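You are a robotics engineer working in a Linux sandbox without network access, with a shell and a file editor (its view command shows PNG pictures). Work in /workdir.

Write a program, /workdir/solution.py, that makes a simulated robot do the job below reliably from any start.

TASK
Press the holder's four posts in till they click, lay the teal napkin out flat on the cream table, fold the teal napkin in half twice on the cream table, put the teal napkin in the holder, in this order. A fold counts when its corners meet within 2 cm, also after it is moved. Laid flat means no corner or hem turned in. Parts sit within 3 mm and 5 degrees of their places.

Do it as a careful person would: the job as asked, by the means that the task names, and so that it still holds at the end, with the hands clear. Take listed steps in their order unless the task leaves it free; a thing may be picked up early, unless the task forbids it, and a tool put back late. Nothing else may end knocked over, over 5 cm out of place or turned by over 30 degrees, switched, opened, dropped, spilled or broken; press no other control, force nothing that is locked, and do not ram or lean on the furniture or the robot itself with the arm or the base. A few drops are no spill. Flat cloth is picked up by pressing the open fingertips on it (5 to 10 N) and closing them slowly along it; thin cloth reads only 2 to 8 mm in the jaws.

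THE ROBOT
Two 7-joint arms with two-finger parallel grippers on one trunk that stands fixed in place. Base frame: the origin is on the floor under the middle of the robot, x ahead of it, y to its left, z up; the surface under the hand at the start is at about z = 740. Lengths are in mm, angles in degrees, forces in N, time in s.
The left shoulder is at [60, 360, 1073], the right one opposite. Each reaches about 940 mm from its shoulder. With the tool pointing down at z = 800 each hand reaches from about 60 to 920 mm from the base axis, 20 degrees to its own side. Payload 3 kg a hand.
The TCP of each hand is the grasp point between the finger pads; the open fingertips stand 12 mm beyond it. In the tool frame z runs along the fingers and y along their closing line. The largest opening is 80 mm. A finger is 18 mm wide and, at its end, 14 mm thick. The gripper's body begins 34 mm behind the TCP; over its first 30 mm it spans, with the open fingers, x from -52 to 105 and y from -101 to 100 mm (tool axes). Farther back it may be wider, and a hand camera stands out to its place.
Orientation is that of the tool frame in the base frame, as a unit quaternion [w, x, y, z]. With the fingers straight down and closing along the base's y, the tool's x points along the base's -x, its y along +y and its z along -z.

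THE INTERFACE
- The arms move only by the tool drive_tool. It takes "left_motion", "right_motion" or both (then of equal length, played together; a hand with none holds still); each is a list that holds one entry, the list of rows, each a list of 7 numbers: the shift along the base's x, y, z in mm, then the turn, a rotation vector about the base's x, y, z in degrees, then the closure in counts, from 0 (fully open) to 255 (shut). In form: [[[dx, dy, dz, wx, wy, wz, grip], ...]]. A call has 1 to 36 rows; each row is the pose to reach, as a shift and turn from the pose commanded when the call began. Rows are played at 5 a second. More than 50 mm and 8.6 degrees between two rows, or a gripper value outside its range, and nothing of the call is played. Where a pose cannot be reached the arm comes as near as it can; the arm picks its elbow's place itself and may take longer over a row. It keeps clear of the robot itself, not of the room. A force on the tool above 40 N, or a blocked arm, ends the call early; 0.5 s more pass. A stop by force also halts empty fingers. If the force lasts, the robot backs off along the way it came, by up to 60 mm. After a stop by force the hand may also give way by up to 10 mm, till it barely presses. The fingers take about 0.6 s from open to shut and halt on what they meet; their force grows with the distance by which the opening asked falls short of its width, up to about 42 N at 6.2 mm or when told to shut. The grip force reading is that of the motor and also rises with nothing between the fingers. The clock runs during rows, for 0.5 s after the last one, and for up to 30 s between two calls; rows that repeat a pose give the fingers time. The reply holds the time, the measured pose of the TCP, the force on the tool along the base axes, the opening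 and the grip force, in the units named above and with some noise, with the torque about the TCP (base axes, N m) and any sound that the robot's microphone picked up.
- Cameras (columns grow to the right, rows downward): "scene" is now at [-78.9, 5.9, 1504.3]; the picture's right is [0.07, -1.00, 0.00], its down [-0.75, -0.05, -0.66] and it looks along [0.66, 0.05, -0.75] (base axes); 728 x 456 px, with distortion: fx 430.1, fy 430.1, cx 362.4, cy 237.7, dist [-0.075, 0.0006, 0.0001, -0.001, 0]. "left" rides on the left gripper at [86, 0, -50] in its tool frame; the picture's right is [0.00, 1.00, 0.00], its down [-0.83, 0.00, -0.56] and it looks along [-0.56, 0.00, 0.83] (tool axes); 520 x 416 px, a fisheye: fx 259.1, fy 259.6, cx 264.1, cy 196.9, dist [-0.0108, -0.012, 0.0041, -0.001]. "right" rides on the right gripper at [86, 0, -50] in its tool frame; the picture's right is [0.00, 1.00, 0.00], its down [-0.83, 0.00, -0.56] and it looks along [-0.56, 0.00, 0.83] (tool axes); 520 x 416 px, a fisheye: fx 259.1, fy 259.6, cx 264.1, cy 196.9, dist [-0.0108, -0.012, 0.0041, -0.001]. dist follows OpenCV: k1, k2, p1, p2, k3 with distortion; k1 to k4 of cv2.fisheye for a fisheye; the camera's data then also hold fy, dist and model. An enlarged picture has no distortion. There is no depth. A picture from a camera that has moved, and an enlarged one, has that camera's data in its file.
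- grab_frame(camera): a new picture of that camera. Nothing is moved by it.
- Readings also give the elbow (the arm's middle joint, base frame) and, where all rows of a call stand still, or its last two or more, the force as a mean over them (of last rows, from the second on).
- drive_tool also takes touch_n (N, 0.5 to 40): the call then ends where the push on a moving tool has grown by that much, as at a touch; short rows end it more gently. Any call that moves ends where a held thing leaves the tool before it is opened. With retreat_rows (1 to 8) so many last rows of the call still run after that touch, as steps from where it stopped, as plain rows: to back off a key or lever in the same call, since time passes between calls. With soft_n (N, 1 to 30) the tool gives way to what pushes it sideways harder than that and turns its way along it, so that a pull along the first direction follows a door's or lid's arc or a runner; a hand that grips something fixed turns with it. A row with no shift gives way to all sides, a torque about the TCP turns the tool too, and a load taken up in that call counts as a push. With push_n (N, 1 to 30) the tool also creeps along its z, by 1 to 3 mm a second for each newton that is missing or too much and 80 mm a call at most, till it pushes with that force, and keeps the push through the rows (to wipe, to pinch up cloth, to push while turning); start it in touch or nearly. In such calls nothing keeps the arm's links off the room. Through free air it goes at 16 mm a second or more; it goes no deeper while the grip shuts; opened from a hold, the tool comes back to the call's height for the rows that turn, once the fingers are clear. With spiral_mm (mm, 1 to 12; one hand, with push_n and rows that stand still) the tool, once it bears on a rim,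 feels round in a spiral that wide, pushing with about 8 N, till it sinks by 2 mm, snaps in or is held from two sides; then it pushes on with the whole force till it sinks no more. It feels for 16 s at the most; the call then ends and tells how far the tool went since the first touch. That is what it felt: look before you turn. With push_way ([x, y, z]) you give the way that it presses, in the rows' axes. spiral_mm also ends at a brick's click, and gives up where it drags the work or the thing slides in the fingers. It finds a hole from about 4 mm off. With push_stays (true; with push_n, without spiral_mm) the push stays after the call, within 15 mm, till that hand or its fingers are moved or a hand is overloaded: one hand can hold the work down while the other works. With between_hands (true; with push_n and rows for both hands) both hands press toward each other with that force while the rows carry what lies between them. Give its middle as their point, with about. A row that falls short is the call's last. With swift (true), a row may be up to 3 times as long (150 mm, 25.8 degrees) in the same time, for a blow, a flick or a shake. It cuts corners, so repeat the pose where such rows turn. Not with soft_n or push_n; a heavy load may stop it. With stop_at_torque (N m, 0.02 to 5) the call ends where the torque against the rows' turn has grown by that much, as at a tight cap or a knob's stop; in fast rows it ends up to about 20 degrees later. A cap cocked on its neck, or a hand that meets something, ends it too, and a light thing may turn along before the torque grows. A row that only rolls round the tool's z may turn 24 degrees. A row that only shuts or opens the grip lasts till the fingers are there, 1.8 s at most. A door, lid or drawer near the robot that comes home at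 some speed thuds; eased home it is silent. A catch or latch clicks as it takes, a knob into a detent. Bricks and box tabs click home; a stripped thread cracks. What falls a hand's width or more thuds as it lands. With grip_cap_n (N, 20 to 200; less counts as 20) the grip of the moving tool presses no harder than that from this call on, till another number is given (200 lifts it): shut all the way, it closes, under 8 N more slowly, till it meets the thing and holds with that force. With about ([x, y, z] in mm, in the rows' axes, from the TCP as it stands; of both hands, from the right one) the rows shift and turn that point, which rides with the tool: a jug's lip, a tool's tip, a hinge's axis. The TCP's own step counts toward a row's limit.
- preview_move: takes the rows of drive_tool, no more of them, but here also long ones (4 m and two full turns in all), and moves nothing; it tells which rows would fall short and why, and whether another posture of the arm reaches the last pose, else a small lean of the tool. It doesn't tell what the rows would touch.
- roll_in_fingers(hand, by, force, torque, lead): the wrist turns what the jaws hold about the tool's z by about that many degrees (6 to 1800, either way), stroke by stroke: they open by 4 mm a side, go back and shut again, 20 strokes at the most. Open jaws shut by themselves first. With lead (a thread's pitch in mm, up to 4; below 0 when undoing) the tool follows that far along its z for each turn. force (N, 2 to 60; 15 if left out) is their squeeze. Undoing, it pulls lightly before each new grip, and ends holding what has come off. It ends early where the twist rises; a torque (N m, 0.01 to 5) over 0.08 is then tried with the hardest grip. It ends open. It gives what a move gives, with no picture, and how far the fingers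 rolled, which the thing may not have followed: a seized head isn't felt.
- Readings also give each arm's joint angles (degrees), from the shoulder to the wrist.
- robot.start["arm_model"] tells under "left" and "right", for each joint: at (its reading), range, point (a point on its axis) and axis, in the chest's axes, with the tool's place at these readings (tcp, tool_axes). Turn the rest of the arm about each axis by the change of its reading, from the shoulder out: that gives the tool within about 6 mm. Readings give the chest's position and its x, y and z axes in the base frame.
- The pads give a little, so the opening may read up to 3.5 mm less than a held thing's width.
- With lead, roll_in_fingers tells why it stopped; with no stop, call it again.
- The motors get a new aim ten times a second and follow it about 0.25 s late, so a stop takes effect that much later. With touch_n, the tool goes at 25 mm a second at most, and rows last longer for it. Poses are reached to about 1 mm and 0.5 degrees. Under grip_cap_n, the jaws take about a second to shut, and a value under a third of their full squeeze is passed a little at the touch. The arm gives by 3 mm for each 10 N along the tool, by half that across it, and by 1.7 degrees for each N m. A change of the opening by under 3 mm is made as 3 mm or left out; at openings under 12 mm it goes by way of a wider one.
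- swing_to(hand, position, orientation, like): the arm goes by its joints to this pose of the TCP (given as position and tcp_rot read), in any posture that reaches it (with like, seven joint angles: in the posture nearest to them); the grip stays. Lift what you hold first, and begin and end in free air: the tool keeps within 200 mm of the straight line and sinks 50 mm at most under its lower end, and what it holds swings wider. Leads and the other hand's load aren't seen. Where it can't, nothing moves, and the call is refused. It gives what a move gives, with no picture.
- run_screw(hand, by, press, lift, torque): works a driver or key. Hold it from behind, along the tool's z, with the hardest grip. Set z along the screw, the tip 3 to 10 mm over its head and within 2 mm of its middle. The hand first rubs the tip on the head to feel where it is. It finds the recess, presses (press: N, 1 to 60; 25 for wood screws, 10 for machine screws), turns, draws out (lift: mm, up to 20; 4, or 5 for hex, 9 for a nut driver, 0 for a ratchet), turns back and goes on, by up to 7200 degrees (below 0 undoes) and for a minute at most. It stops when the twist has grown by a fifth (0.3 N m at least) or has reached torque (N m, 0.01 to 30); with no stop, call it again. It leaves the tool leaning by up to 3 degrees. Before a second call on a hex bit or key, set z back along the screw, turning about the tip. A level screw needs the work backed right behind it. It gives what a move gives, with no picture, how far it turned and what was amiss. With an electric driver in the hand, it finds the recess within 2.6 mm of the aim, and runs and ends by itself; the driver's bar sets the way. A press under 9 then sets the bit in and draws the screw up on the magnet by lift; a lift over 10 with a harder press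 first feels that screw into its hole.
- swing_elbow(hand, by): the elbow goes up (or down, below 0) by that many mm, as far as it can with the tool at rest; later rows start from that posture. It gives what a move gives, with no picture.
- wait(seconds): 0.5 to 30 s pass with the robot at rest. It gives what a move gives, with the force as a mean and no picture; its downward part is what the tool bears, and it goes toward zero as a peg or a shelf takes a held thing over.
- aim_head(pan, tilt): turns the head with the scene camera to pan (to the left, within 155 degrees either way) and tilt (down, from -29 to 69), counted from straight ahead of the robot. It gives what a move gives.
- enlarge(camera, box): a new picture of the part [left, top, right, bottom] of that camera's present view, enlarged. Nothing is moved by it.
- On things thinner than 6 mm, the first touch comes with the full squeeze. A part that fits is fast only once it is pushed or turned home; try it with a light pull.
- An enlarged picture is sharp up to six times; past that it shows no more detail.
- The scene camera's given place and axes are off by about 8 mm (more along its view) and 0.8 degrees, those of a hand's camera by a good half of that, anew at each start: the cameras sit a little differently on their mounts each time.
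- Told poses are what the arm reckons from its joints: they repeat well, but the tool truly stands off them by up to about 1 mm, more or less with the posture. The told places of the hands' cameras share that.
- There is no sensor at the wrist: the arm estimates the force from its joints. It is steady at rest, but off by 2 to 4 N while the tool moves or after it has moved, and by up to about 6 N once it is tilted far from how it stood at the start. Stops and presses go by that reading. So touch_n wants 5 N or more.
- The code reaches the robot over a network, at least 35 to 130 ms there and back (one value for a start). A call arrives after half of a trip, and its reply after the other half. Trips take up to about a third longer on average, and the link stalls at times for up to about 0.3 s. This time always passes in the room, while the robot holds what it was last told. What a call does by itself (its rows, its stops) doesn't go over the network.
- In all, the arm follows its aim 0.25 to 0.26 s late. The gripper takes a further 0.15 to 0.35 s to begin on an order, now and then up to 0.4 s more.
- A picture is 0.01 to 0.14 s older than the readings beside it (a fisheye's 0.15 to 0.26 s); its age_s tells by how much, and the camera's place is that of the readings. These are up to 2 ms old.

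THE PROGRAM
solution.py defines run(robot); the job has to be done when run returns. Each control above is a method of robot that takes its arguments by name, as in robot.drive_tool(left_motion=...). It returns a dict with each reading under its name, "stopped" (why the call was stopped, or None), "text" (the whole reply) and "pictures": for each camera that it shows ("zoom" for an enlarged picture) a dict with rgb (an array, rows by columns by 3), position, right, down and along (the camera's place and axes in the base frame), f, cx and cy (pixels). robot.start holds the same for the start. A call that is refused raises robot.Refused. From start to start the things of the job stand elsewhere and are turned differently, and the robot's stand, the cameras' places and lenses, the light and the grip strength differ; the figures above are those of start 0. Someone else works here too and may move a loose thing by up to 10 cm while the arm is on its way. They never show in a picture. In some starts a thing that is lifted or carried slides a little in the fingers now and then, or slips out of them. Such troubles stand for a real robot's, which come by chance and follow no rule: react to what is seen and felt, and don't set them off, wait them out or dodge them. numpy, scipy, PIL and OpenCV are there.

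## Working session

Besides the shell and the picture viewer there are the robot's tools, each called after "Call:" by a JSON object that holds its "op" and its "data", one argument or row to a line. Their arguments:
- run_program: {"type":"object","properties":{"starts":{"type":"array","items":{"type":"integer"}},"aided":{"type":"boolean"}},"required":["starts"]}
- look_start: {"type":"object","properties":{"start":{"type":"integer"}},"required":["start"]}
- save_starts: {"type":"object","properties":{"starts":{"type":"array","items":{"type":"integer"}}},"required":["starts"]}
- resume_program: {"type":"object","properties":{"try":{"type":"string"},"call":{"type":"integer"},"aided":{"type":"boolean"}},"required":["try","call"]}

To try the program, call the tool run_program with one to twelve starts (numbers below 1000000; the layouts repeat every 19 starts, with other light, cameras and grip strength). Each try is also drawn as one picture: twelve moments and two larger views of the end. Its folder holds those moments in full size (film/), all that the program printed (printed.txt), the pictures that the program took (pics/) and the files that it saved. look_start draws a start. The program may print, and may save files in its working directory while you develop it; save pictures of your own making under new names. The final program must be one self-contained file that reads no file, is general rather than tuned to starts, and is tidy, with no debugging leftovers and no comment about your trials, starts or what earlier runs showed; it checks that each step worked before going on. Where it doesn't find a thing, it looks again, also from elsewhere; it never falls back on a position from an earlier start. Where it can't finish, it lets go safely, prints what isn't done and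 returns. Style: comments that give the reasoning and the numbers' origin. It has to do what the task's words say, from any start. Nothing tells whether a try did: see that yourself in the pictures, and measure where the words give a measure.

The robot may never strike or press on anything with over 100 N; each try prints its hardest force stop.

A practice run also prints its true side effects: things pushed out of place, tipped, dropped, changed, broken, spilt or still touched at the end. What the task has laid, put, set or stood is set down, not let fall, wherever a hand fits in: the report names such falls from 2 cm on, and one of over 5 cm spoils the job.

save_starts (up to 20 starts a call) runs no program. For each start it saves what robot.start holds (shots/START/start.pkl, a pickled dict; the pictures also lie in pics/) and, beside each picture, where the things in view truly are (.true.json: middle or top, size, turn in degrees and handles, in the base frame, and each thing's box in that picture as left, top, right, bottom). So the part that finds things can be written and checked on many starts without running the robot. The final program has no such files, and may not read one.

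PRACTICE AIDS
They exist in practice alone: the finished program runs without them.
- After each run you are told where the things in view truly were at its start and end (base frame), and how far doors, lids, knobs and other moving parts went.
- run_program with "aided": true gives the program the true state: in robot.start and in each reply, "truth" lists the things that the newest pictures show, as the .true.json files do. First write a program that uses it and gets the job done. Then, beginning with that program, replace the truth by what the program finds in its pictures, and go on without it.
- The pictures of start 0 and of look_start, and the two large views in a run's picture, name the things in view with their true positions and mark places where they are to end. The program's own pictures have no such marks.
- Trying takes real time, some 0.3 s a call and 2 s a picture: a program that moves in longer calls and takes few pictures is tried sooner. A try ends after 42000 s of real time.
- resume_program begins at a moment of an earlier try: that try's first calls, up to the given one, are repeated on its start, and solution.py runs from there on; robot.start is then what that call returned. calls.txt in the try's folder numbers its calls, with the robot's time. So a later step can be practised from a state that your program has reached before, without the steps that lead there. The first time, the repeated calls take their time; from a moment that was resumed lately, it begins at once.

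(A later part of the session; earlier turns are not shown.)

```bash
cd /workdir; tail -8 src/z99.py; cat runs/128*/log.txt | cut -c1-330; cat src/c_room.py
```

```text
        rig.set_jaws(HANDS,end,rows=rows,rest=1,**(dict(grip_cap_n=cap) if cap else {})); log('   end',end,'cap',cap,[rig.width(h) for h in HANDS],[rig.now[h+'_grasp_force'] for h in HANDS],rig.now['time_s'])
    return f
def run(robot):
    room=Room(robot); restore(room); n=Napkin(room)
    ptrial(n,8,12,49,first=True,stages=squeeze(2.5))
    ptrial(n,12,12,49,stages=squeeze(1.3))
    ptrial(n,4,12,49,stages=squeeze(1.9))
    ptrial(n,8,12,49,stages=squeeze(0,20))
      stop: stopped in row 7 (right hand): the held thing left the tool; the commanded pose is now the measured one {'left': <[611.  183.9 756.3] yaw -58 lean [ 5.1 -8. ]>, 'right': <[689.2  58.8 754.7] yaw 121 lean [-4.2  7.6]>}
   end 2.5 cap None [2.9, 2.6] [10.9, 1.1] 664.0
T k8 push 12 jaws 49 rows 10 off 0.0 [2.6, 2.6] [10.3, 0.3] shut [[29, 5], [-17, 0], [-17, 0], [25, 0]] up [[32, 8], [-17, 0], [-17, 0], [27, 1]]
   end 1.3 cap None [1.9, 2.2] [41.1, 19.1] 688.4
T k12 push 12 jaws 49 rows 10 off 0.0 [1.9, 2.2] [41.0, 19.7] shut [[15, -6], [-14, -7], [-13, -5], [15, -3]] up [[15, -6], [-12, -12], [-4, -15], [16, -5]]
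   end 1.9 cap None [3.2, 2.9] [5.7, 19.7] 711.8
T k4 push 12 jaws 49 rows 10 off 0.0 [3.2, 2.9] [5.0, 19.4] shut [[21, -1], [-4, 2], [-3, 4], [21, -3]] up [[22, 1], [-4, 2], [-3, 4], [25, 1]]
   end 0 cap 20 [2.6, 2.9] [21.7, 21.9] 732.5
T k8 push 12 jaws 49 rows 10 off 0.0 [2.6, 2.9] [21.1, 21.5] shut [[34, 7], [-20, 6], [-9, 4], [22, 1]] up [[32, 8], [-20, 6], [-9, 4], [21, 2]]
# ---- The work place ----

PARK = {"left": Pose([430.0, 380.0, 1250.0]), "right": Pose([430.0, -330.0, 1250.0])}  # out of the head's view
PARK_JOINTS = (0, -33, 0, 124, 0, 89, 0)
HEAD_AIMS = ((8, 44), (20, 52), (-8, 52), (8, 36))     # the first takes in the whole table
TRAVEL_Z = 890.0    # a carried post's foot then clears the other posts and the crumpled napkin (about 830)
POST_JAWS = 32.0    # leaves 9 mm a side round a post
HOLDER_GRIP_Z = 792.0   # the TCP at a seated post: the hand's body is then 13 mm over the others
# The hand's body with its camera, and the wrist above it (tool axes), from the robot's description.
HAND_BODY = np.array([[x, y, z] for x, y in ((-40, -101), (-52, 0), (-40, 101), (40, 101), (110, 25), (110, -25), (40, -101))
                      for z in (-34, -100)] + [[-55, 0, -200], [55, 0, -200], [0, 55, -200], [0, -55, -200]], float)
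HAND_BOXES = [((-40, -101, -100), (40, 101, -34)), ((-52, -30, -100), (110, 30, -34))]    # the same as two boxes


class Room:
    """What is known of the table and the rigid things on it, and safe ways round them."""

    def __init__(self, robot):
        self.rig = Rig(robot)
        self.cream = {}
        self.table = self.holder = self.block = None
        self.seated = set()     # the holder's holes that have their posts
        self.in_block = []      # the block's seats that may hold a post
        self.lane = 0.0         # the y along which the napkin is worked
        self.home = None        # where the holder stood before it was slid anywhere

    # -- moving --

    def wall_gap(self, pose):
        """How far the hand stays inside the table's edges at the walls, and 5 mm off the counter on its right."""
        own = own_places(pose.p + HAND_BODY @ pose.rot.T, self.table)
        return min(*(np.array(TABLE_SIZE) / 2 - own.max(0)), TABLE_SIZE[1] / 2 + COUNTER_GAP - 5 + own[:, 1].min())

    def leeway(self, pose, jaws):
        """How far hand and fingers stay from the standing posts and from the holder's and the block's rims.

        These all rise from the table, so where a pose is clear, the way straight down to it is clear too.
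        """
        posts = [*placed(HOLES, self.holder)[list(self.seated)], *placed(SEATS, self.block)[list(set(self.in_block))]]
        balls = [(*post, z, BALL_RADIUS) for post in posts
                 for z in np.linspace(HOLDER_Z, POST_FOOT_Z + POST_LENGTH - BALL_RADIUS, 7)]
        # The rims count from 4 mm under their tops, so that fingers may stand on those.
        boxes = placed(rectangle(HOLDER_SIDE, HOLDER_SIDE), self.holder), placed(rectangle(*BLOCK_SIZE), self.block)
        rims = np.vstack([np.linspace(box, np.roll(box, 1, 0), 30).reshape(-1, 2) for box in boxes])
        balls = np.vstack(balls + [np.c_[rims, np.tile([HOLDER_Z - 4, 0.0], (len(rims), 1))]])
        own = (balls[:, :3] - pose.p) @ pose.rot
        span = np.array([FINGER[0] / 2, jaws / 2 + FINGER[1] + 1])
        return min(np.min(np.linalg.norm(own - np.clip(own, low, high), axis=1) - balls[:, 3])
                   for low, high in HAND_BOXES + [(at(-span, -34), at(span, TIP))])

    def clear(self, hand, pose, jaws):
        """Whether a hand may stand there: within reach, its body off walls and table, and 3 mm off the rigid things."""
        return (reaches(hand, pose) and self.wall_gap(pose) > 0 and min(pose.p[2] + HAND_BODY @ pose.rot[2]) > TABLE_Z + 12
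                and (pose.p[2] > TRAVEL_Z or self.leeway(pose, jaws) > 3))

    def pose_at(self, hand, p, prefer=None, turns=range(-180, 181, 5), tilts=(0,), spare=0.0):
        """A pose at p that reach and walls allow, turned and tilted as little as may be; or None."""
        prefer = bearing(hand, p) if prefer is None else prefer
        for tilt in tilts:
            poses = [tilted(p, prefer + turn, tilt) for turn in turns]
            poses = [pose for pose in poses if reaches(hand, pose, spare) and self.wall_gap(pose) > -10]
            if poses:
                return min(poses, key=lambda pose: abs(pose.yaw - prefer) - 4 * min(self.wall_gap(pose), 10))
        return None

    def travel(self, hand, goal, height=TRAVEL_Z, **options):
        """Up, across and down to a pose. False if the hand was stopped or fell short."""
        start = self.rig.pose(hand)
        way = [goal]
        if goal.p[2] < height:
            way.insert(0, goal.at_height(height))
        if start.p[2] < height - 3:
            way.insert(0, start.at_height(height))
        if dist(start.p[:2], goal.p[:2]) < 25 and abs(start.yaw - goal.yaw) < 10:
            way = [goal]
        reply = self.rig.follow({hand: way}, **options)
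        self.mind_elbow(hand)
        return not reply["stopped"] and dist(self.rig.pose(hand).p, goal.p) < 8

    def mind_elbow(self, hand):
        """Untwists the left arm when its elbow, some 70 mm thick, strays toward the wall."""
        if hand == "left" and self.rig.now["left_elbow"][1] > self.table[1] + TABLE_SIZE[1] / 2 - 115:
            self.untwist(0.0)

    def untwist(self, inward):
        """Swivels the left elbow to so many degrees inward of its arm's upright plane."""
        pose, joints = self.rig.pose("left"), list(self.rig.now["left_joint angles"])
        joints[0], joints[2] = -bearing("left", pose.p) - inward, inward
        j = self.rig.now["left_joint angles"][2]  # DEV
        self.rig.swing("left", pose, joints)
        log("      untwist", j, self.rig.now["left_joint angles"][2])  # DEV

    def park(self, hands=HANDS):
        """Takes the hands out of the head's view; by the joints, which also resets the elbows."""
        away = {h: self.rig.pose(h) for h in hands if dist(self.rig.pose(h).p, PARK[h].p) > 10}
        # Such a swing may sink by 50 mm.
        low = {h: pose.at_height(TRAVEL_Z + 55) for h, pose in away.items() if pose.p[2] < TRAVEL_Z + 50}
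        if low:
            self.rig.go(low)
        for hand in away:
            self.rig.swing(hand, PARK[hand], PARK_JOINTS)

    def settle(self, hand, goal):
        """Takes out the millimetre or two by which a long move ends off its goal."""
        for _ in range(3):
            if dist(self.rig.pose(hand).p, goal.p) > 0.5:
                self.rig.go({hand: goal}, rest=1)

    # -- looking --

    def look_from(self, aim):
        """The head's view with that pan and tilt."""
        if dist(self.rig.now["head pan, tilt"], aim) > 1:
            self.rig.note(self.rig.robot.aim_head(pan=aim[0], tilt=aim[1]))
        return self.look("scene")

    def look_closely(self, outline):
        """An enlarged view from the head of that outline on the table."""
        return self.rig.enlarge(self.look("scene"), [at(p, TABLE_Z) for p in outline])

    def look(self, camera):
        view = self.rig.look(camera)
        if camera not in self.cream:
            # Before the table is found: the part ahead of the robot that any table it works at covers.
            area = (placed(rectangle(450, 750), (675, 75, 0)) if self.table is None
                    else placed(rectangle(*TABLE_SIZE), self.table))
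            self.cream[camera] = cream_of(view, area)
        return view

    def find_things(self):
        """Table, holder and block from the head's camera, turning the head if one is missing."""
        for aim in HEAD_AIMS:
            view, cream = self.look_from(aim), self.cream["scene"]
            table = find_table(view, cream)
            holder = None if table is None else find_holder(view, cream, table)
            block = None if holder is None else find_block(view, cream, table, holder)
            if block is not None:
                self.table, self.holder, self.block = table, holder, block
                return view
        raise Trouble("the table, the holder or the posts' block was not found")

    def survey(self):
        """Finds the things, and the cameras' mount errors from the holder's holes seen from several sides."""
        self.park()
        scene = self.find_things()
        sightings = []

        def sight(camera, view):
            holder = find_holder(view, self.cream[camera], self.table)
            if holder is not None:
                holder[2] = self.holder[2] + wrap(holder[2] - self.holder[2], 90)
                if dist(holder[:2], self.holder[:2]) < 60:
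                    sightings.extend((camera, view.picture, k, view.project(at(place, HOLDER_Z)))
                                     for k, place in holes_in(view, holder).items())

        sight("scene", self.rig.enlarge(scene, [at(p, HOLDER_Z) for p in placed(rectangle(400, 400), self.holder)]))
        for hand in HANDS:
            away = heading(bearing(hand, self.holder))
            short = max(0.0, dist(self.holder[:2], SHOULDER[hand][:2]) - 720)
            spot = self.holder[:2] - away * short
            spot[1] = max(spot[1], self.table[1] - TABLE_SIZE[1] / 2 + 150)
            for turn, z in ((40, 950), (-35, 1000), (-115, 1000)):
                self.travel(hand, Pose(at(spot, z), angle_of(away) + turn * SIDE[hand], away * min(short / 8, 15)), rest=1)
                sight(hand, self.look(hand))
            self.park([hand])
        if min(sum(s[0] == camera for s in sightings) for camera in self.rig.mount) < 3:
            return False
        mounts, holder = fit_mounts(sightings, self.holder)
        self.rig.mount.update(mounts)
        self.find_things()
        if dist(holder[:2], self.holder[:2]) < 8:
            self.holder = holder
        return True

    def refind_holder(self, post=None):
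        """The holder's pose anew from the head. Its holes keep their numbers, or go by a post's (number, place)."""
        self.park()
        for aim, loaded in itertools.product(HEAD_AIMS, (False, True)):
            holder = find_holder(self.look_from(aim), self.cream["scene"], self.table, loaded)
            if holder is not None:
                angle = self.holder[2]
                if post and min(dist(hole, post[1]) for hole in placed(HOLES, holder)) < 15:
                    angle += wrap(angle_of(post[1] - holder[:2]) - angle_of(HOLES[post[0]]) - angle)
                self.holder = np.r_[holder[:2], angle + wrap(holder[2] - angle, 90)]
                return
        raise Trouble("the holder is no longer to be seen")

    def refind_block(self):
        """The block's pose anew from the head, unless the closer look before still agrees with that."""
        self.park()
        block = find_block(self.look_from(HEAD_AIMS[0]), self.cream["scene"], self.table, self.holder)
        if block is not None and dist(block[:2], self.block[:2]) > 18:
            self.block = np.r_[block[:2], self.block[2] + wrap(block[2] - self.block[2], 180)]

    def grip_post(self, hand, pose, foot_z):
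        """Shuts the jaws on the upright post near that pose, after a last look; False if it isn't there."""
        self.travel(hand, pose.at_height(foot_z + POST_LENGTH + 47), opening=POST_JAWS, rest=1)
        place, score = find_upright_post(self.look(hand), self.cream[hand], pose.p, foot_z, 16.0)
        if score < POST_SEEN:
            return False
        pose = Pose(at(place, pose.p[2]), pose.yaw, pose.lean)
        above = pose.at_height(foot_z + POST_LENGTH + TIP + 6)
        self.rig.go({hand: above})
        self.settle(hand, above)
        self.rig.go({hand: pose}, touch_n=8)
        if self.rig.pose(hand).p[2] < above.p[2] - 15:     # past the post's top, so it is between the fingers
            self.settle(hand, pose)
            self.rig.set_jaws([hand], 0.0, rows=2)
        log("  grip", hand, pose, "w", self.rig.width(hand), "t", self.rig.now["time_s"])  # DEV
        if not self.holds_post(hand):
            self.let_go_post(hand)
        return self.holds_post(hand)

    def holds_post(self, hand):
        return abs(self.rig.width(hand) - 2 * POST_RADIUS) < 3.0

    def let_go_post(self, hand):
        self.rig.set_jaws([hand], POST_JAWS, rows=3)
        self.rig.go({hand: self.rig.pose(hand).at_height(TRAVEL_Z)}, speed=150)

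    def slide_holder(self, goal, near=10.0, square=5.0):
        """Slides the holder by a seated post to within `near` mm and `square` degrees of a pose."""
        self.refind_holder()
        for _ in range(6 if len(self.seated) > 1 else 2):     # by one post it can hardly be turned
            self.home = self.holder if self.home is None else self.home
            log("  slide: holder", self.holder, "goal", goal, devtruth(self.rig, "napkin holder"), "t", self.rig.now["time_s"])  # DEV
            if dist(self.holder[:2], goal[:2]) < near and abs(self.holder[2] - goal[2]) < square:
                return True
            move = next(filter(None, (self.holder_move(hand, self.holder + part * (goal - self.holder))
                                      for part in (1.0, 0.5) for hand in HANDS[::-1])), None)
            if move is None:
                return False
            (hand, k, start, end), post = move, None
            if self.grip_post(hand, start, POST_FOOT_Z):
                self.rig.go({hand: end}, speed=60)
                log("    slid", start, end, self.rig.force(hand), self.rig.now[hand + "_ft_torque"])  # DEV
                post = (k, self.rig.pose(hand).p[:2]) if self.holds_post(hand) else None
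                self.let_go_post(hand)
            self.refind_holder(post)
        return False

    def holder_move(self, hand, goal):
        """(hand, a post's number, pose at that post, pose at its goal), or None.

        A round post turns in the jaws under about 0.25 N m, so the one is taken about which the
        table's friction has the least moment: in line with the shift, or off it to suit the turn.
        """
        shift, turn = goal[:2] - self.holder[:2], goal[2] - self.holder[2]
        spin = 103.0 ** 2 * math.radians(turn)      # friction acts 103 mm from such a square's middle on average

        def moment(k):
            arms = [placed(HOLES[k], pose) - pose[:2] for pose in (self.holder, goal)]
            return max(abs(spin - left_of(arm) @ shift) for arm in arms)

        for k in sorted(self.seated, key=moment):
            here, there = (at(placed(HOLES[k], pose), HOLDER_GRIP_Z) for pose in (self.holder, goal))
            for swing in sorted(range(-100, 101, 10), key=abs):
                yaw = bearing(hand, here) + swing - turn / 2
                ends = Pose(here, yaw), Pose(there, yaw + turn)
                if all(reaches(hand, pose, 5.0) and self.wall_gap(pose) > 5 for pose in ends):
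                    return (hand, k, *ends)
        return None

    def sight_block(self):
        """Takes the block's exact pose from close by, True if it could; if it has been moved, the head finds it again."""
        for _ in range(3):
            spot = at(self.block, 915.0)
            spot[1] = min(spot[1], self.table[1] + TABLE_SIZE[1] / 2 - 115)
            spot[:2] = within_reach("left", spot, 750.0)
            along = wrap(self.block[2], 180)
            pose = self.pose_at("left", spot, along, tilts=(0, -15))
            if pose is not None and self.travel("left", pose, rest=1):
                view, cream = self.look("left"), self.cream["left"]
                # Its last place is tried first, since the hand's shadow by the wall looks like beech.
                rough = refine_block(view, cream, self.block, 0.55)
                rough = find_block(view, cream, self.table, self.holder) if rough is None else rough
                if rough is not None:
                    rough[2] = self.block[2] + wrap(rough[2] - self.block[2], 180)
                    exact = refine_block(view, cream, rough, 0.3)
                    near = dist(rough[:2], self.block[:2]) < 40
                    self.block = rough if exact is None else exact
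                    if exact is not None and near:
                        return True
                    continue
            self.refind_block()
        return False

    def level_at(self, p):
        """The height of what lies under a place: the holder's top or the table's."""
        outline = placed(rectangle(HOLDER_SIDE, HOLDER_SIDE), self.holder).astype(np.float32)
        return HOLDER_Z if cv2.pointPolygonTest(outline, (float(p[0]), float(p[1])), False) > 0 else TABLE_Z

    def bare_table(self):
        """A chart, and its cells of table that bear neither the block nor the napkin."""
        chart, view = Chart(self.table, np.array([360.0, 510.0]), 5.0), self.look("scene")
        teal = view.sample(chart.grid(TABLE_Z + 1), tints(view, self.cream["scene"]))[..., 0] < -0.15
        return chart, (chart.mask(placed(rectangle(*TABLE_SIZE), self.table)) & ~(teal & seen(view, chart.grid(TABLE_Z)))
                       & ~chart.mask(placed(rectangle(*BLOCK_SIZE), self.block)))

    def open_spot(self, radius):
        """A place that both hands reach, with bare table for up to that radius round it."""
        chart, bare = self.bare_table()
        bare &= ~chart.mask(placed(rectangle(HOLDER_SIDE, HOLDER_SIDE), self.holder))
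        space, places = ndimage.distance_transform_edt(bare) * chart.step, chart.grid(0)[..., :2]
        for hand in HANDS:
            span = np.linalg.norm(places - SHOULDER[hand][:2], axis=-1)
            space[(span > 740) | (span < 430)] = 0
        score = np.minimum(space, radius) - 0.02 * np.linalg.norm(places - self.holder[:2], axis=-1)
        return places[np.unravel_index(score.argmax(), score.shape)]


def within_reach(hand, p, radius):
    """The level place nearest to p that lies within that radius of the hand's shoulder."""
    out = np.asarray(p[:2]) - SHOULDER[hand][:2]
    return SHOULDER[hand][:2] + unit(out) * min(np.linalg.norm(out), radius)
```

```bash
cd /workdir; cat src/e_shape.py; grep -n "def \|^class \|^[A-Z_, ]* = " src/b_vision.py
```

```text
# ---- Making out the napkin ----

NAPKIN = 372.0      # its side; pale lines part it into four by four cells
CELL = 84.0         # the teal of a cell
LINE = 9.0          # the pale line on two sides of each cell; so two hems have a pale border and two have none


class Tip:
    """A point of the outline: its place, the way out from it, its opening angle, and how far round it lies."""

    def __init__(self, place, out, opening, along):
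        self.place, self.out, self.opening, self.along = place, out, opening, along
        self.true = False   # whether it is one of the napkin's own corners
    def __repr__(self): return f"{'C' if self.true else 't'}{self.place.astype(int)}"  # DEV


def teal_in(view, cream, grid):
    """Which points of a grid the view shows as teal: over about half of the napkin's own tint."""
    tint = view.sample(grid, tints(view, cream))[..., 0] * seen(view, grid)
    return tint < (min(-0.15, 0.45 * np.median(tint[tint < -0.15])) if np.any(tint < -0.15) else -0.15)


class Outline:
    """The napkin as one view shows it, taken to lie at one height."""

    def __init__(self, view, cream, table, level=TABLE_Z + 2):
        chart = self.chart = Chart(table, np.array([360.0, 510.0]), 1.5)
        self.view, self.cream, self.level = view, cream, level
        self.teal = teal_in(view, cream, chart.grid(level)) & chart.mask(placed(rectangle(*TABLE_SIZE), table))
        # Closing by 14 mm bridges the pale lines.
        size = 2 * round(7 / chart.step) + 1
        whole = cv2.morphologyEx(self.teal.astype(np.uint8), cv2.MORPH_CLOSE,
                                 cv2.getStructuringElement(cv2.MORPH_ELLIPSE, (size, size)))
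        contours = cv2.findContours(whole, cv2.RETR_EXTERNAL, cv2.CHAIN_APPROX_NONE)[0]
        contour = max(contours, key=cv2.contourArea, default=np.zeros((1, 1, 2), np.int32))
        self.area = cv2.contourArea(contour) * chart.step ** 2
        self.found = self.area > CELL ** 2
        if self.found:
            points = ndimage.gaussian_filter1d(chart.places(contour[:, 0]), 1.0, axis=0, mode="wrap")
            way = np.r_[0, np.cumsum(np.linalg.norm(np.roll(points, -1, 0) - points, axis=1))]
            marks = np.arange(0, way[-1], 2.0)
            self.points = np.transpose([np.interp(marks, way[:-1], column, period=way[-1]) for column in points.T])
            self.mask, self.girth = chart.mask(self.points), way[-1]
            self.middle = chart.places(np.argwhere(self.mask).mean(0)[::-1])
            self.tips = self.find_tips()
            self.mark_corners()
            middle, sides, angle = cv2.minAreaRect(self.points.astype(np.float32))
            self.box = np.array([*middle, wrap(angle + 90 * (sides[0] < sides[1]), 180)])    # along its length
            self.length, self.width = max(sides), min(sides)
            self.fill = self.area / np.prod(sides)

    def find_tips(self):
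        """The outline's points, judged over 40 mm to each side."""
        back, ahead = np.roll(self.points, 20, 0) - self.points, np.roll(self.points, -20, 0) - self.points
        back, ahead = (v / np.linalg.norm(v, axis=1, keepdims=True) for v in (back, ahead))
        turn = np.degrees(np.arctan2(ahead[:, 0] * back[:, 1] - ahead[:, 1] * back[:, 0], np.sum(ahead * back, 1)))
        opening = (turn * np.sign(cv2.contourArea(self.points.astype(np.float32), True))) % 360
        sharp = (opening == ndimage.minimum_filter1d(opening, 25, mode="wrap")) & (opening < 150)
        return [Tip(self.points[i], unit(-back[i] - ahead[i]), opening[i], 2.0 * i) for i in np.flatnonzero(sharp)]

    def mark_corners(self):
        """A true corner is the tip of a whole cell; a fold cuts its cells short."""
        labels = ndimage.label(ndimage.binary_erosion(self.teal & self.mask))[0]
        # Each patch as a share of a cell; the erosion takes 0.07 off it.
        shares = np.r_[0, np.bincount(labels.ravel())[1:]] * (self.chart.step / CELL) ** 2
        self.shares, self.cells = ndimage.maximum_filter((shares * (shares < 1.15))[labels], 9), -np.sort(-np.r_[shares, np.zeros(16)])
        for label in np.flatnonzero((shares > 0.55) & (shares < 1.25)):
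            cell = self.chart.places(np.argwhere(labels == label)[:, ::-1]).astype(np.float32)
            box = cv2.minAreaRect(cell)
            fill = len(cell) * self.chart.step ** 2 / np.prod(box[1])
            if fill < 0.72 or min(box[1]) < 0.7 * CELL or max(box[1]) > 1.2 * CELL:
                continue
            for tip in self.tips:
                for vertex in cv2.boxPoints(box):
                    out = unit(vertex - box[0])
                    if dist(vertex, tip.place) < 17 and tip.opening < 120 and out @ tip.out > 0.9:
                        tip.true, tip.out = True, out

    def wholeness(self, a, b):
        """The least share of a cell along the side from a to b: about 0.9 where that is a hem lying flat."""
        inward = unit(left_of(b - a))
        places = np.linspace(a, b, 9)[1::2] + 45 * np.sign(inward @ (self.middle - a)) * inward
        return ndimage.map_coordinates(self.shares, self.chart.cells(places).T[::-1], order=0).min()

    def quarter_share(self, place, out):
        """The least share of a cell among the four at a corner."""
        places = placed(list(itertools.product((-45, -130), repeat=2)), (*place, angle_of(out) - 45))
        return ndimage.map_coordinates(self.shares, self.chart.cells(places).T[::-1], order=0).min()

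    def corners(self):
        """The tips that lie outermost along its box's diagonals, each with that diagonal: near right, far right and so on."""
        ways = [heading(wrap(self.box[2], 90) + turn) for turn in (-135, -45, 45, 135)]
        return [(max(self.tips, key=lambda tip: tip.place @ out), out) for out in ways]

    def depth(self, place):
        """How far inside the outline a place lies."""
        return cv2.pointPolygonTest(self.points.astype(np.float32), (float(place[0]), float(place[1])), True)

    def side(self, angle):
        """The way out from the box's side that faces nearest to that angle, and how far out that side lies."""
        turn = 90 * round((angle - self.box[2]) / 90)
        return heading(self.box[2] + turn), (self.width if turn % 180 else self.length) / 2

    def shift_to(self, view, cream, place):
        """How far a closer view puts the cloth round that place from here, and how well the two then agree."""
        patch, wide = Chart(place, 90.0, 1.5), Chart(place, 111.0, 1.5)
        grid = patch.grid(self.level)
        close = (teal_in(view, cream, grid) - 0.5) * seen(view, grid)
        cells = self.chart.cells(wide.grid(0)).astype(np.float32)
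        own = cv2.remap(self.teal.astype(np.float32), cells[..., 0], cells[..., 1], cv2.INTER_LINEAR) - 0.5
        _, best, _, cell = cv2.minMaxLoc(cv2.matchTemplate(own, close.astype(np.float32), cv2.TM_CCORR))
        return patch.origin - wide.places(cell), best / max(np.sum(close ** 2), 1.0)


def cloth_in(view, cream, grid):
    """Which points of a grid, in steps of 0.5 mm, show the napkin with its pale border."""
    teal = teal_in(view, cream, grid)
    tint, gap = view.sample(grid, tints(view, cream))[..., 0], ndimage.distance_transform_edt(~teal) * 0.5
    table = ((gap > 14) & (gap < 26) & seen(view, grid)).astype(np.float32)
    # The border is bluer than the table beside it by 0.06 and more; in a shadow both are redder.
    beside = cv2.GaussianBlur(tint * table, (0, 0), 24) / np.maximum(cv2.GaussianBlur(table, (0, 0), 24), 1e-3)
    return ndimage.binary_opening(teal | (tint < beside - 0.04) & (gap < 12) & seen(view, grid), iterations=3)


def level_grid(origin, ahead, across, rows, columns):
    """Points on a lying cloth, in steps of 0.5 mm over those two ranges."""
    grid = origin + np.arange(*rows, 0.5)[:, None, None] * ahead + np.arange(*columns, 0.5)[:, None] * across
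    return np.dstack([grid, np.full(grid.shape[:2], TABLE_Z + 2)])


def find_tip(view, cream, place, out):
    """The cloth's outermost point near a place, and its width 14 mm behind that; or None."""
    grid = level_grid(place, out, left_of(out), (-70, 70), (-70, 70))
    cloth = cloth_in(view, cream, grid)
    end = max(np.flatnonzero(cloth.sum(1) > 2), default=0)
    if not 28 <= end < len(cloth) - 1 or not cloth[end - 6].any():
        return None
    return grid[end - 6][cloth[end - 6]].mean(0)[:2] + 3 * out, cloth[end - 28].sum() * 0.5


def edge_points(cloth, visible, lines):
    """(line, first point with cloth) for those lines of a grid on which bare table is seen before it."""
    lines = lines[lines < len(cloth)]
    first = cloth[lines].argmax(1)
    return np.c_[lines, first][(first > 20) & visible[lines, first - 20]]


def find_edge(view, cream, guess, inward):
    """How far inward of a guess the cloth's edge lies; or None."""
    grid = level_grid(guess, left_of(inward), inward, (-35, 35), (-45, 45))
    points = edge_points(cloth_in(view, cream, grid), seen(view, grid), np.arange(0, len(grid), 4))
    return np.median(points[:, 1]) / 2 - 45 if len(points) > 12 else None


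def find_corner(view, cream, guess, ahead, across, reach, length=110.0):
    """Where a hem meets a side within `reach` of a guess, and the way that hem runs; or None.

    The cloth lies `ahead` of the hem and `across` from the side. So much of the hem's length is used.
    """
    grid = level_grid(guess, ahead, across, (-reach - 25, reach + 70), (-reach - 25, reach + length))
    cloth, visible = cloth_in(view, cream, grid), seen(view, grid)
    hem = edge_points(cloth.T, visible.T, int(2 * (2 * reach + 25)) + np.arange(0, 120, 4))
    if len(hem) < 8:
        return None
    side = edge_points(cloth, visible, int(np.median(hem[:, 1])) + np.arange(24, 100, 4))
    if len(side) < 8:
        return None
    column = np.median(side[:, 1])
    hem = edge_points(cloth.T, visible.T, int(column) + np.arange(20, int(2 * length), 4))
    if len(hem) < 20:
        return None
    slope = stats.theilslopes(hem[:, 1], hem[:, 0])[0]
    row = np.median(hem[:, 1] - slope * (hem[:, 0] - column))
    column += slope * (np.median(side[:, 0]) - row)
    return grid[0, 0, :2] + (row * ahead + column * across) / 2, unit(across + slope * ahead)
2:TABLE_SIZE = (690.0, 990.0)
3:COUNTER_GAP = 20.0      # walls touch the table's left and far edges; a higher counter stands so far off the right one
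4:HOLDER_SIDE, HOLDER_Z = 270.0, 758.0
5:HOLES = 121.0 * np.array([[1, 0], [0, 1], [-1, 0], [0, -1]])   # one in the middle of each side
6:HOLE_RADIUS = 7.3
7:BLOCK_SIZE, BLOCK_Z = (200.0, 40.0), 758.0
8:SEATS = np.array([[-75.0, 0], [-25, 0], [25, 0], [75, 0]])     # the posts' places in the block
9:POST_RADIUS, POST_LENGTH, POST_FOOT_Z = 7.0, 69.0, 744.0       # block and holder take 14 mm of it
10:BALL_RADIUS = 7.6                                              # a post ends in a ball at its top
11:POST_SEEN = 0.35                                               # posts score 0.5 to 0.8, bare table under 0.2
13:MOUNT_SPREAD = {camera: share * np.array([0.8, 0.8, 0.8, 8.0, 8.0, 20.0])
19:def tints(view, cream=np.zeros(3), blur=0.7):
30:def seen(view, points, margin=4):
41:def cream_of(view, area):
48:def best_rectangle(chart, score, size, angles, rim=0.0):
67:def find_table(view, cream):
78:def box_edges(view, feature, pose, size, top_z, reach, light=None):
102:def fit_box(view, feature, pose, size, top_z, reaches, slack, light=None):
111:        def misfit(q):
121:def find_holder(view, cream, table, loaded=False):
140:def find_hole(view, guess, reach):
164:def holes_in(view, holder):
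177:def fit_mounts(sightings, holder):
181:    def misfit(x):
194:def post_contrast(view, colours, feet, axes, sunk=0.0):
199:    def units(v):
219:def find_upright_post(view, cream, guess, foot_z, reach):
233:def yellowness(colours):
238:def find_lying_post(view, cream, guess, level):
258:def find_beech_bar(view, cream, table, known):
263:    def shade(points):
278:def beech_map(view, cream):
284:def find_block(view, cream, table, holder):
294:def refine_block(view, cream, pose, share):
```

```bash
cd /workdir; python3 - <<'E'
import re
p='src/f_cloth.py'; s=open(p).read()
s=s.replace("""LAYERS_JAWS = 49.0 ""","""LAYERS_SHUT = 1.9           # holds four layers with 5 to 20 N; under the full squeeze they shift on each other
LAYERS_JAWS = 49.0 """)
s=s.replace("""        if push > PINCH_PUSH:   # if such a push ends all at once, the layers spring apart
            self.rig.set_jaws(poses, 0.0, rows=8)
            self.shift(5 * UP, poses, speed=5)
""","""        if push > PINCH_PUSH:
            if self.rig.set_jaws(poses, LAYERS_SHUT, rows=7, rest=1)["stopped"]:
                self.rig.set_jaws(poses, LAYERS_SHUT)
""")
s=s.replace("self.rig.play({hand: [(pose, 0.0) for pose in poses[1:]] for hand, poses in rows.items()}, swift=True)","self.rig.play({h: [(pose, self.rig.opening[h]) for pose in poses[1:]] for h, poses in rows.items()}, swift=True)")
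open(p,'w').write(s)
E
/tmp/mk.sh 121_start60 z48.py <<'E'
def run(robot):
    room=Room(robot); restore(room); n=Napkin(room); o=n.see('strip')
    n.fold_second(o); o=n.see('sq'); gp(n,'F2'); log('misfit',n.square_misfit(o))
    n.fetch_holder(o); o=n.see('fetched'); dump_state(room)
    n.load(o); o=n.see('loaded',HOLDER_Z+6); gp(n,'L'); log(n.is_loaded(o), own_places(o.points,room.holder).min(0), own_places(o.points,room.holder).max(0)); top_view(n,o,'loaded')
E
```

```text
2761 lines
```

Call:
{"op": "resume_program", "data": {
  "try": "121_start60",
  "call": 391,
  "aided": true
}}

```text
start 60: the program ran to its end; ended at 728 s after 52 calls; force stops 0; side effects: none; picture: runs/129_start60/film.png
truly, at the start (base frame, mm): napkin holder middle [489.0, -147.0, 749.0], turned 110.0 degrees; beech post middle [389.0, 413.0, 778.0], turned -105.0 degrees; beech post middle [437.0, 400.0, 778.0], turned -105.0 degrees; beech post middle [486.0, 388.0, 778.0], turned -105.0 degrees; beech post middle [534.0, 375.0, 778.0], turned -105.0 degrees; teal napkin middle [570.0, 210.0, 763.0], its own corners [[502.0, 184.0, 741.0], [620.0, 111.0, 742.0], [523.0, 213.0, 777.0], [482.0, 322.0, 741.0]], 18% lying open; cream table top [620.0, 70.0, 740.0], turned -90.0 degrees; holder top [489.0, -147.0, 758.0], turned 110.0 degrees; drilled block middle [462.0, 394.0, 749.0], turned -105.0 degrees
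truly, at the end (base frame, mm): napkin holder middle [581.0, -252.0, 749.0], turned 121.0 degrees; beech post middle [645.0, -356.0, 779.0], turned -134.0 degrees; beech post middle [518.0, -148.0, 779.0], turned -124.0 degrees; beech post middle [477.0, -315.0, 779.0], turned -138.0 degrees; beech post middle [686.0, -189.0, 779.0], turned -119.0 degrees; teal napkin middle [588.0, 56.0, 744.0], its own corners [[467.0, 92.0, 744.0], [474.0, 91.0, 741.0], [464.0, 72.0, 741.0], [463.0, 77.0, 741.0]], 27% lying open; cream table top [620.0, 70.0, 740.0], turned -90.0 degrees; holder top [581.0, -252.0, 758.0], turned 121.0 degrees; drink can ring pull middle [553.0, -573.0, 1024.0], turned to -0.0 degrees (shut 0.0, open 100.0); drink can middle [548.0, -570.0, 968.0], turned -120.0 degrees
truly, parts that move: drink can ring pull turns from 0 (shut) to 100 (open) degrees: -0 at the start, -0 to -0 on the way, -0 at the end
```

```bash
cd /workdir; cat runs/129*/log.txt | cut -c1-330; cat /tmp/t7.py; tail -30 runs/129*/calls.txt | cut -c1-150
```

```text
SEE strip #0 [651. 121.  31.] 373 184 fill 0.926 cell [0.0, 0.88, 0.95] area 63 C 4 | open 0.51 top 756 hems 369 5 376 4 diag 372 373 z [741 742 741 741] t 648
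  shift left [0. 3.] 0.95
  shift right [0.  1.5] 0.94
  ends left -5.5 3.5 372 -4.5
  ends right -8.0 2.5 372 -5.25
  middle [[-182, -4], [187, -2], [190, -6], [-186, -4]]
  pinch <[607.9 184.2 753.3] yaw -59 lean [ 4.7 -7.7]> <[684.3  57.5 753.3] yaw 121 lean [-4.7  7.7]> off [ 1.9 -0.1 -0.2] [ 0.8 -0.1 -0.2] F [12.4 12.1] w [2.6, 2.2] t 668.9
  @held 148 [2.6, 2.2] [[-160, 19, -27], [168, 18, -27], [172, 16, -28], [-167, 15, -28]]
  left behind 0.33
  @hang 148 [2.6, 2.2] [[-25, 13, -172], [-16, 10, -182], [-21, 3, -195], [-29, 1, -190]]
  @down 148 [2.6, 2.2] [[-166, 14, -23], [-160, 9, -27], [-179, -2, -27], [-177, 3, -27]]
SEE sq #9 [596.  53.  30.] 195 184 fill 0.913 cell [0.0, 0.0, 0.93] area 33 C 4 | open 0.27 top 766 hems 8 21 5 16 diag 20 18 z [744 741 741 741] t 697
  ##F2 max 21 [[0, 0, 4], [6, -4, 1], [-13, -16, 1], [-11, -11, 1]] t 696.6
misfit 12.90297226743129
   holder [ 737.9 -283.2   -4.7] 0.74 [12 63 67 64]
  slide: holder [ 737.9 -283.2   -4.7] goal [ 577.7 -251.3   30.5] [([740.0, -284.0, 749.0], 0, 85.0)] t 696.6
   post [ 749.4 -162.4] score [0.66, 0.69]
  grip right <[ 749.4 -162.4  792. ] yaw -2 lean [0. 0.]> w 14.1 t 709.4
    slid <[ 747.9 -162.7  792. ] yaw -2 lean [0. 0.]> <[ 516.3 -147.1  792. ] yaw 34 lean [0. 0.]> [ 4.5 -1.6  0.5] [0.15, 0.59, 0.21]
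   holder [ 580.7 -250.9   31.4] 0.71 [57 62 67 62]
  slide: holder [ 580.7 -250.9   31.4] goal [ 577.7 -251.3   30.5] [([581.0, -252.0, 749.0], 0, 121.0)] t 720.8
SEE fetched #10 [596.  53.  30.] 194 184 fill 0.914 cell [0.0, 0.0, 0.93] area 33 C 4 | open 0.27 top 766 hems 8 21 5 16 diag 20 18 z [744 741 741 741] t 721
  no middle None
SEE loaded #11 [577.  52.  31.] 189 179 fill 0.913 cell [0.0, 0.0, 0.88] area 31 C 4 | open 0.27 top 766 hems 8 21 5 16 diag 20 18 z [744 741 741 741] t 721
  ##L max 21 [[0, 0, 4], [6, -4, 1], [-13, -16, 1], [-11, -11, 1]] t 720.8
False [ 60.6 169.6] [248.8 350.1]
import sys; sys.path.insert(0,'/tmp')
from off import *
import json,time
np=m.np
S=json.load(open('/tmp/states.json'))
for k,run in S.items():
  r=room_for(run); n=m.Napkin(r); H=n.hands; out=[]
  for ang in (24,30,36):
    ahead=m.heading(ang); line=m.left_of(ahead); rim=n.spot+92*line
    pin={"left": m.Pinch(rim +3 * line, ang+90, 52, tilts=(-3,), tilt=-3),"right": m.Pinch(rim - 174 * line, ang+90, 52, tilts=(0,6,12,-6))}
    lift=lambda hold: hold.lift_way(n.spot - 100 * ahead, m.TOUCH_Z + 200, ang)
    lay=lambda hold:[hold.poses(n.spot - b * ahead, m.TOUCH_Z + z, ang, l) for b,z,l in m.DOUBLED_LAY]
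    route=lambda hold: m.heading(hold.yaws["left"] + hold.angle) @ line < 0 and lift(hold)+lay(hold)
    p2=H.plan(pin,route)
    out.append(p2 and ([round(p.yaw) for p in p2.values()],round(p2['right'].tilt),[[round(p.lean@ahead) for p in w.values()] for w in lay(m.Hold(p2))[::2]]))
  g=lambda *legs:[bool((w:=H.glide_way(l)) and H.passable(w)) for l in legs]
  x=n.hem_x+186; L=r.lane
  print(k,round(n.near),round(L),out,'\n    scrape',g([(n.hem_x+125,L,0),(n.near+55,L,0)],[(n.near-70+272,L,0),(n.hem_x+272,L,0)]),'turn',g(*[[(x,L,-45*w),(x,L-20,0),(x,L-10,45*w)] for w in (1,-1)]))
414 689.8 s drive_tool
415 691.4 s drive_tool
416 693.5 s swing_to
417 696.6 s swing_to
418 696.7 s grab_frame
419 697.0 s enlarge
420 697.2 s grab_frame
421 697.4 s grab_frame
422 701.4 s drive_tool
423 701.5 s grab_frame
424 702.4 s drive_tool
425 703.4 s drive_tool
426 705.6 s drive_tool
427 706.6 s drive_tool
428 707.6 s drive_tool
429 709.4 s drive_tool
430 714.2 s drive_tool
431 716.2 s drive_tool
432 717.8 s drive_tool
433 718.8 s drive_tool
434 720.8 s swing_to
435 720.9 s grab_frame
436 721.2 s grab_frame
437 721.4 s enlarge
438 721.8 s grab_frame
439 722.0 s enlarge
440 722.2 s grab_frame
441 725.6 s drive_tool
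442 725.7 s grab_frame
443 728.0 s swing_to
```

```bash
cd /workdir; python3 /tmp/idx.py 129_start60; python3 /tmp/sq2.py 3 1.0 129_start60:1,3,4,5,7,9
```

```text
129_start60 3:heldl 4:heldr 5:hangl 6:hangr 7:downl 8:downr 11:loaded
```

View /workdir/v/a.png

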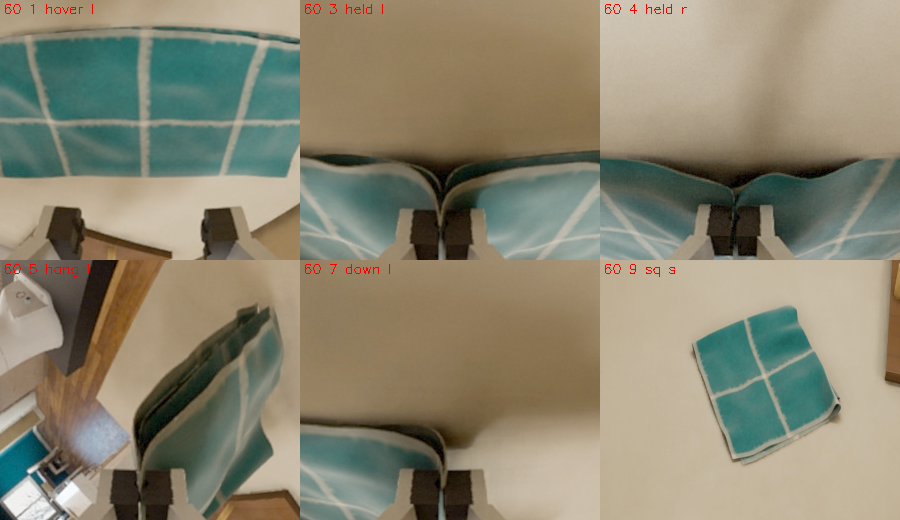

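```bash
cd /workdir; cat /tmp/top.py | head -30; python3 - <<'E'
import pickle,cv2,numpy as np,glob
f=glob.glob('/workdir/runs/129_start60/*.pkl'); print(f)
S=pickle.load(open([x for x in f if 'state' not in x][0],'rb'))
ims=[cv2.imdecode(S[i]['picture']['rgb'],1)[...,::-1] for i in (3,5,7)]
ims=[cv2.resize(i[160:400,140:390],None,fx=2.2,fy=2.2,interpolation=cv2.INTER_CUBIC) for i in ims]
im=np.hstack(ims); im=(255*(im/255.)**0.7).astype(np.uint8)
cv2.imwrite('/workdir/v/a.png',im)
E
```

```text
# usage: top.py cols px run:tags-or-indices[:tmin] ... : head views rectified
import sys; sys.path.insert(0,'/tmp')
from off import *
from ld import load
import cv2
cols,px=int(sys.argv[1]),int(sys.argv[2]); out=[]
for a in sys.argv[3:]:
  r,idx,*t=a.split(':'); D=load(r); lo,hi=(int(t[0]),int(t[1]) if len(t)>1 else 9999) if t else (0,9999)
  for i in ([int(i) for i in idx.split(',')] if idx[0].isdigit() else [i for i,d in enumerate(D) if d['tag'] in idx.split(',') and lo<=i<=hi]):
    d=D[i]; v=m.View(d['picture'],d['mount']); tr=d['truth']; o=m.Outline(v,d['cream'],d['table'])
    half=max(o.length*0.68,150); ch=m.Chart(o.box[:2],half,2*half/(px-1)); im=v.sample(ch.grid(760 if 'load' in d['tag'] or d['tag']=='end' else 742))[:px,:px,::-1]
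    im=np.clip(255*(im/255.)**.7,0,255).astype(np.uint8).copy()
    if tr:
      for k,c in enumerate(tr['own_corners']): p=tuple(int(x) for x in ch.cells(c)); cv2.circle(im,p,2,(0,0,255),-1); cv2.putText(im,str(k),(p[0]+3,p[1]),0,.35,(0,0,255),1)
    cv2.putText(im,f"{r.split('start')[1]} {i} {d['tag']} {tr and tr['lies_open']}",(3,12),0,.42,(0,0,0),1); out.append(im)
while len(out)%cols: out.append(out[0]*0)
cv2.imwrite('/workdir/v/a.png',np.vstack([np.hstack(out[k:k+cols]) for k in range(0,len(out),cols)]))
['/workdir/runs/129_start60/state.pkl', '/workdir/runs/129_start60/seen.pkl']
```

View /workdir/v/a.png

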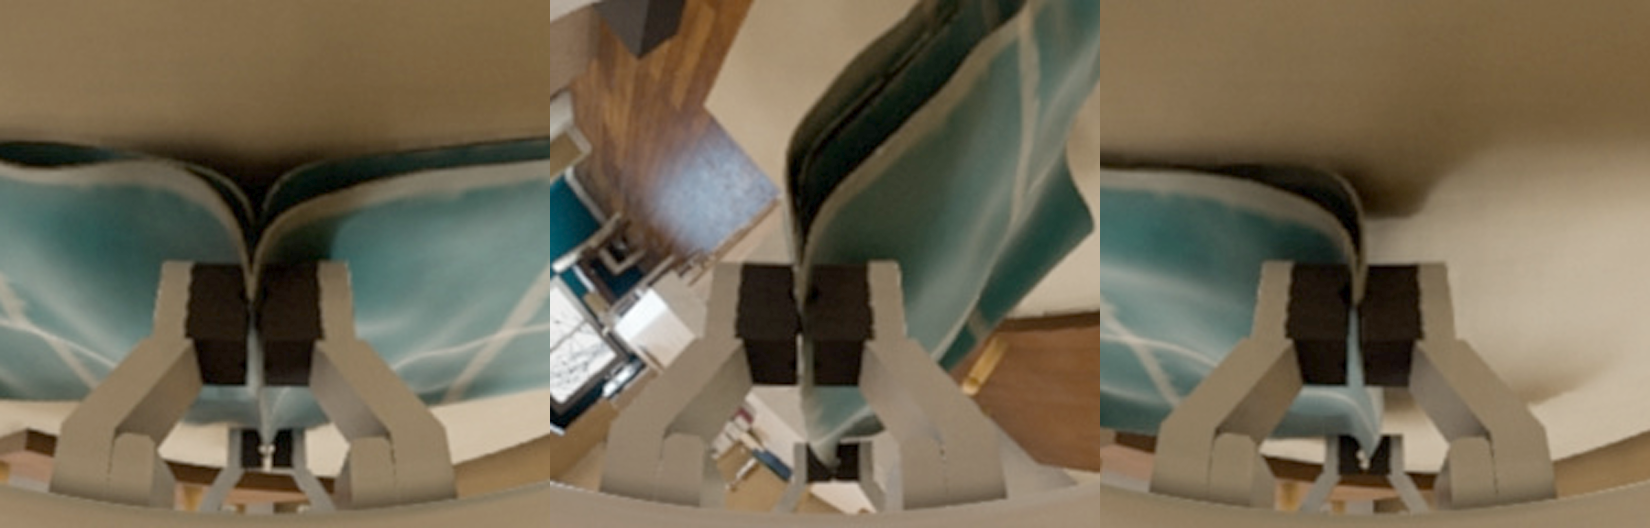

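```bash
cd /workdir; cat /tmp/off.py; cat > /tmp/t8.py <<'E'
import sys; sys.path.insert(0,'/tmp')
from off import *
np=m.np
r=room_for('129_start60'); n=m.Napkin(r); H=n.hands
print(r.holder,r.block,r.table,r.seated,r.in_block)
box=np.array([596.,53.]); out=m.heading(30); line=m.left_of(out)
behind=m.NAPKIN/2-m.CREASE_FLAP+m.LAYERS_JAWS/2; length=194
rim=box+92*line+(behind-length/2)*out
pin=m.crease_pinches(rim,out,sweep=-m.LAYERS_JAWS/2*out,step=4*m.LAYER,push=5.0)
for h,p in pin.items(): print(h,p.place,H.stances(h,p))
holder=r.holder; angle=30+m.wrap(holder[2]+60,90)
import itertools
for opt in itertools.product(*(H.stances(h,p) for h,p in pin.items())):
    poses={h:p for h,(_,p) in zip(pin,opt)}
    hold=m.Hold(poses)
    way=[hold.poses(hold.middle - 90 * out, m.HOLDER_Z + m.TIP + m.LOADING[0][1], hold.angle)]+[hold.poses(holder[:2] + s * m.heading(angle), m.HOLDER_Z + m.TIP + z, angle, lean) for s, z, lean in m.LOADING]
    print([ (round(p.yaw),round(p.tilt)) for p in poses.values()],H.apart(poses),[None if not w else H.passable([w]) for w in way])
E
python3 /tmp/t8.py | head -40
```

```text
import sys,pickle,numpy as np
sys.path.insert(0,'/workdir/src')
from dev import load_mod
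m=load_mod()
def room_for(run):
    s=pickle.load(open(f'/workdir/runs/{run}/state.pkl','rb'))
    r=m.Room.__new__(m.Room); r.__dict__.update(s); r.in_block=[]
    class R:
        def pose(self,h): return m.PARK[h]
        def can_follow(self,w): return True
    r.rig=R(); return r
[ 580.7 -250.9   31.4] [460.9 395.8 -14.3] [624.  70.   0.] {0, 1, 2, 3} []
left [634.9 158.6] [(np.float64(4.069421813835201), <[634.9 158.6 753.3] yaw -60 lean [ 4.5 -7.8]>), (np.float64(7.417791335936913), <[634.9 158.6 752.9] yaw -60 lean [ 3.  -5.2]>), (np.float64(7.417791335936917), <[634.9 158.6 753.6] yaw -60 lean [  6.  -10.4]>), (np.float64(11.246809006943096), <[634.9 158.6 753.9] yaw -60 lean [  7.5 -13. ]>)]
right [708.9  30.4] [(np.float64(8.896583124703993), <[708.9  30.4 753.3] yaw 120 lean [-4.5  7.8]>), (np.float64(9.10341687529601), <[708.9  30.4 753.3] yaw -60 lean [ 4.5 -7.8]>), (np.float64(12.244952646805704), <[708.9  30.4 753.6] yaw 120 lean [-6.  10.4]>), (np.float64(12.244952646805707), <[708.9  30.4 752.9] yaw 120 lean [-3.   5.2]>), (np.float64(12.451786397397722), <[708.9  30.4 752.9] yaw -60 lean [ 3.  -5.2]>), (np.float64(12.451786397397726), <[708.9  30.4 753.6] yaw -60 lean [  6.  -10.4]>), (np.float64(16.073970317811884), <[708.9  30.4 753.9] yaw 120 lean [-7.5 13. ]>), (np.float64(16.280804068403903), <[708.9  30.4 753.9] yaw -60 lean [  7.5 -13. ]>)]
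[(-60, 9), (120, 9)] True [True, False, False, True, True, True]
[(-60, 9), (-60, 9)] False [None, None, None, None, None, None]
[(-60, 9), (120, 12)] True [True, False, False, True, True, True]
[(-60, 9), (120, 6)] True [True, None, None, None, True, True]
[(-60, 9), (-60, 6)] False [None, None, None, None, None, None]
[(-60, 9), (-60, 12)] False [None, None, None, None, None, None]
[(-60, 9), (120, 15)] True [True, False, False, True, True, True]
[(-60, 9), (-60, 15)] False [None, None, None, None, None, None]
[(-60, 6), (120, 9)] True [True, None, None, None, True, True]
[(-60, 6), (-60, 9)] False [None, None, None, None, None, None]
[(-60, 6), (120, 12)] True [True, False, False, True, True, True]
[(-60, 6), (120, 6)] False [None, None, None, None, None, None]
[(-60, 6), (-60, 6)] False [None, None, None, None, None, None]
[(-60, 6), (-60, 12)] False [None, None, None, None, None, None]
[(-60, 6), (120, 15)] True [True, False, False, True, True, True]
[(-60, 6), (-60, 15)] False [None, None, None, None, None, None]
[(-60, 12), (120, 9)] True [True, False, False, True, True, True]
[(-60, 12), (-60, 9)] False [None, None, None, None, None, None]
[(-60, 12), (120, 12)] True [True, False, False, True, True, True]
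[(-60, 12), (120, 6)] True [True, False, False, True, True, True]
[(-60, 12), (-60, 6)] False [None, None, None, None, None, None]
[(-60, 12), (-60, 12)] False [None, None, None, None, None, None]
[(-60, 12), (120, 15)] True [True, False, False, True, True, True]
[(-60, 12), (-60, 15)] False [None, None, None, None, None, None]
[(-60, 15), (120, 9)] True [True, False, False, True, True, True]
[(-60, 15), (-60, 9)] False [None, None, None, None, None, None]
[(-60, 15), (120, 12)] True [True, False, False, True, True, True]
[(-60, 15), (120, 6)] True [True, False, False, True, True, True]
[(-60, 15), (-60, 6)] False [None, None, None, None, None, None]
[(-60, 15), (-60, 12)] False [None, None, None, None, None, None]
[(-60, 15), (120, 15)] True [True, False, False, True, True, True]
[(-60, 15), (-60, 15)] False [None, None, None, None, None, None]
```

```bash
cd /workdir; python3 - <<'E'
import json,glob,numpy as np
for s in range(1000,1019):
    fs=glob.glob(f'shots/{s}/**/*scene*.true.json',recursive=True)
    t=json.load(open(fs[0])); t=t['things'] if isinstance(t,dict) else t
    tab=[x for x in t if x['name']=='cream table'][0]; ty=(tab.get('top') or tab.get('centre'))[1]
    o=[]
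    for x in t:
        p=x.get('centre') or x.get('top')
        if p and p[1]<ty-495: o.append((x['name'],[round(p[0]),round(p[1]-ty+495),round(p[2])],x.get('size')))
    print(s%19,o)
E
```

```text
12 []
13 []
14 []
15 []
16 []
17 []
18 []
0 []
1 []
2 []
3 []
4 []
5 []
6 []
7 []
8 []
9 []
10 []
11 []
```

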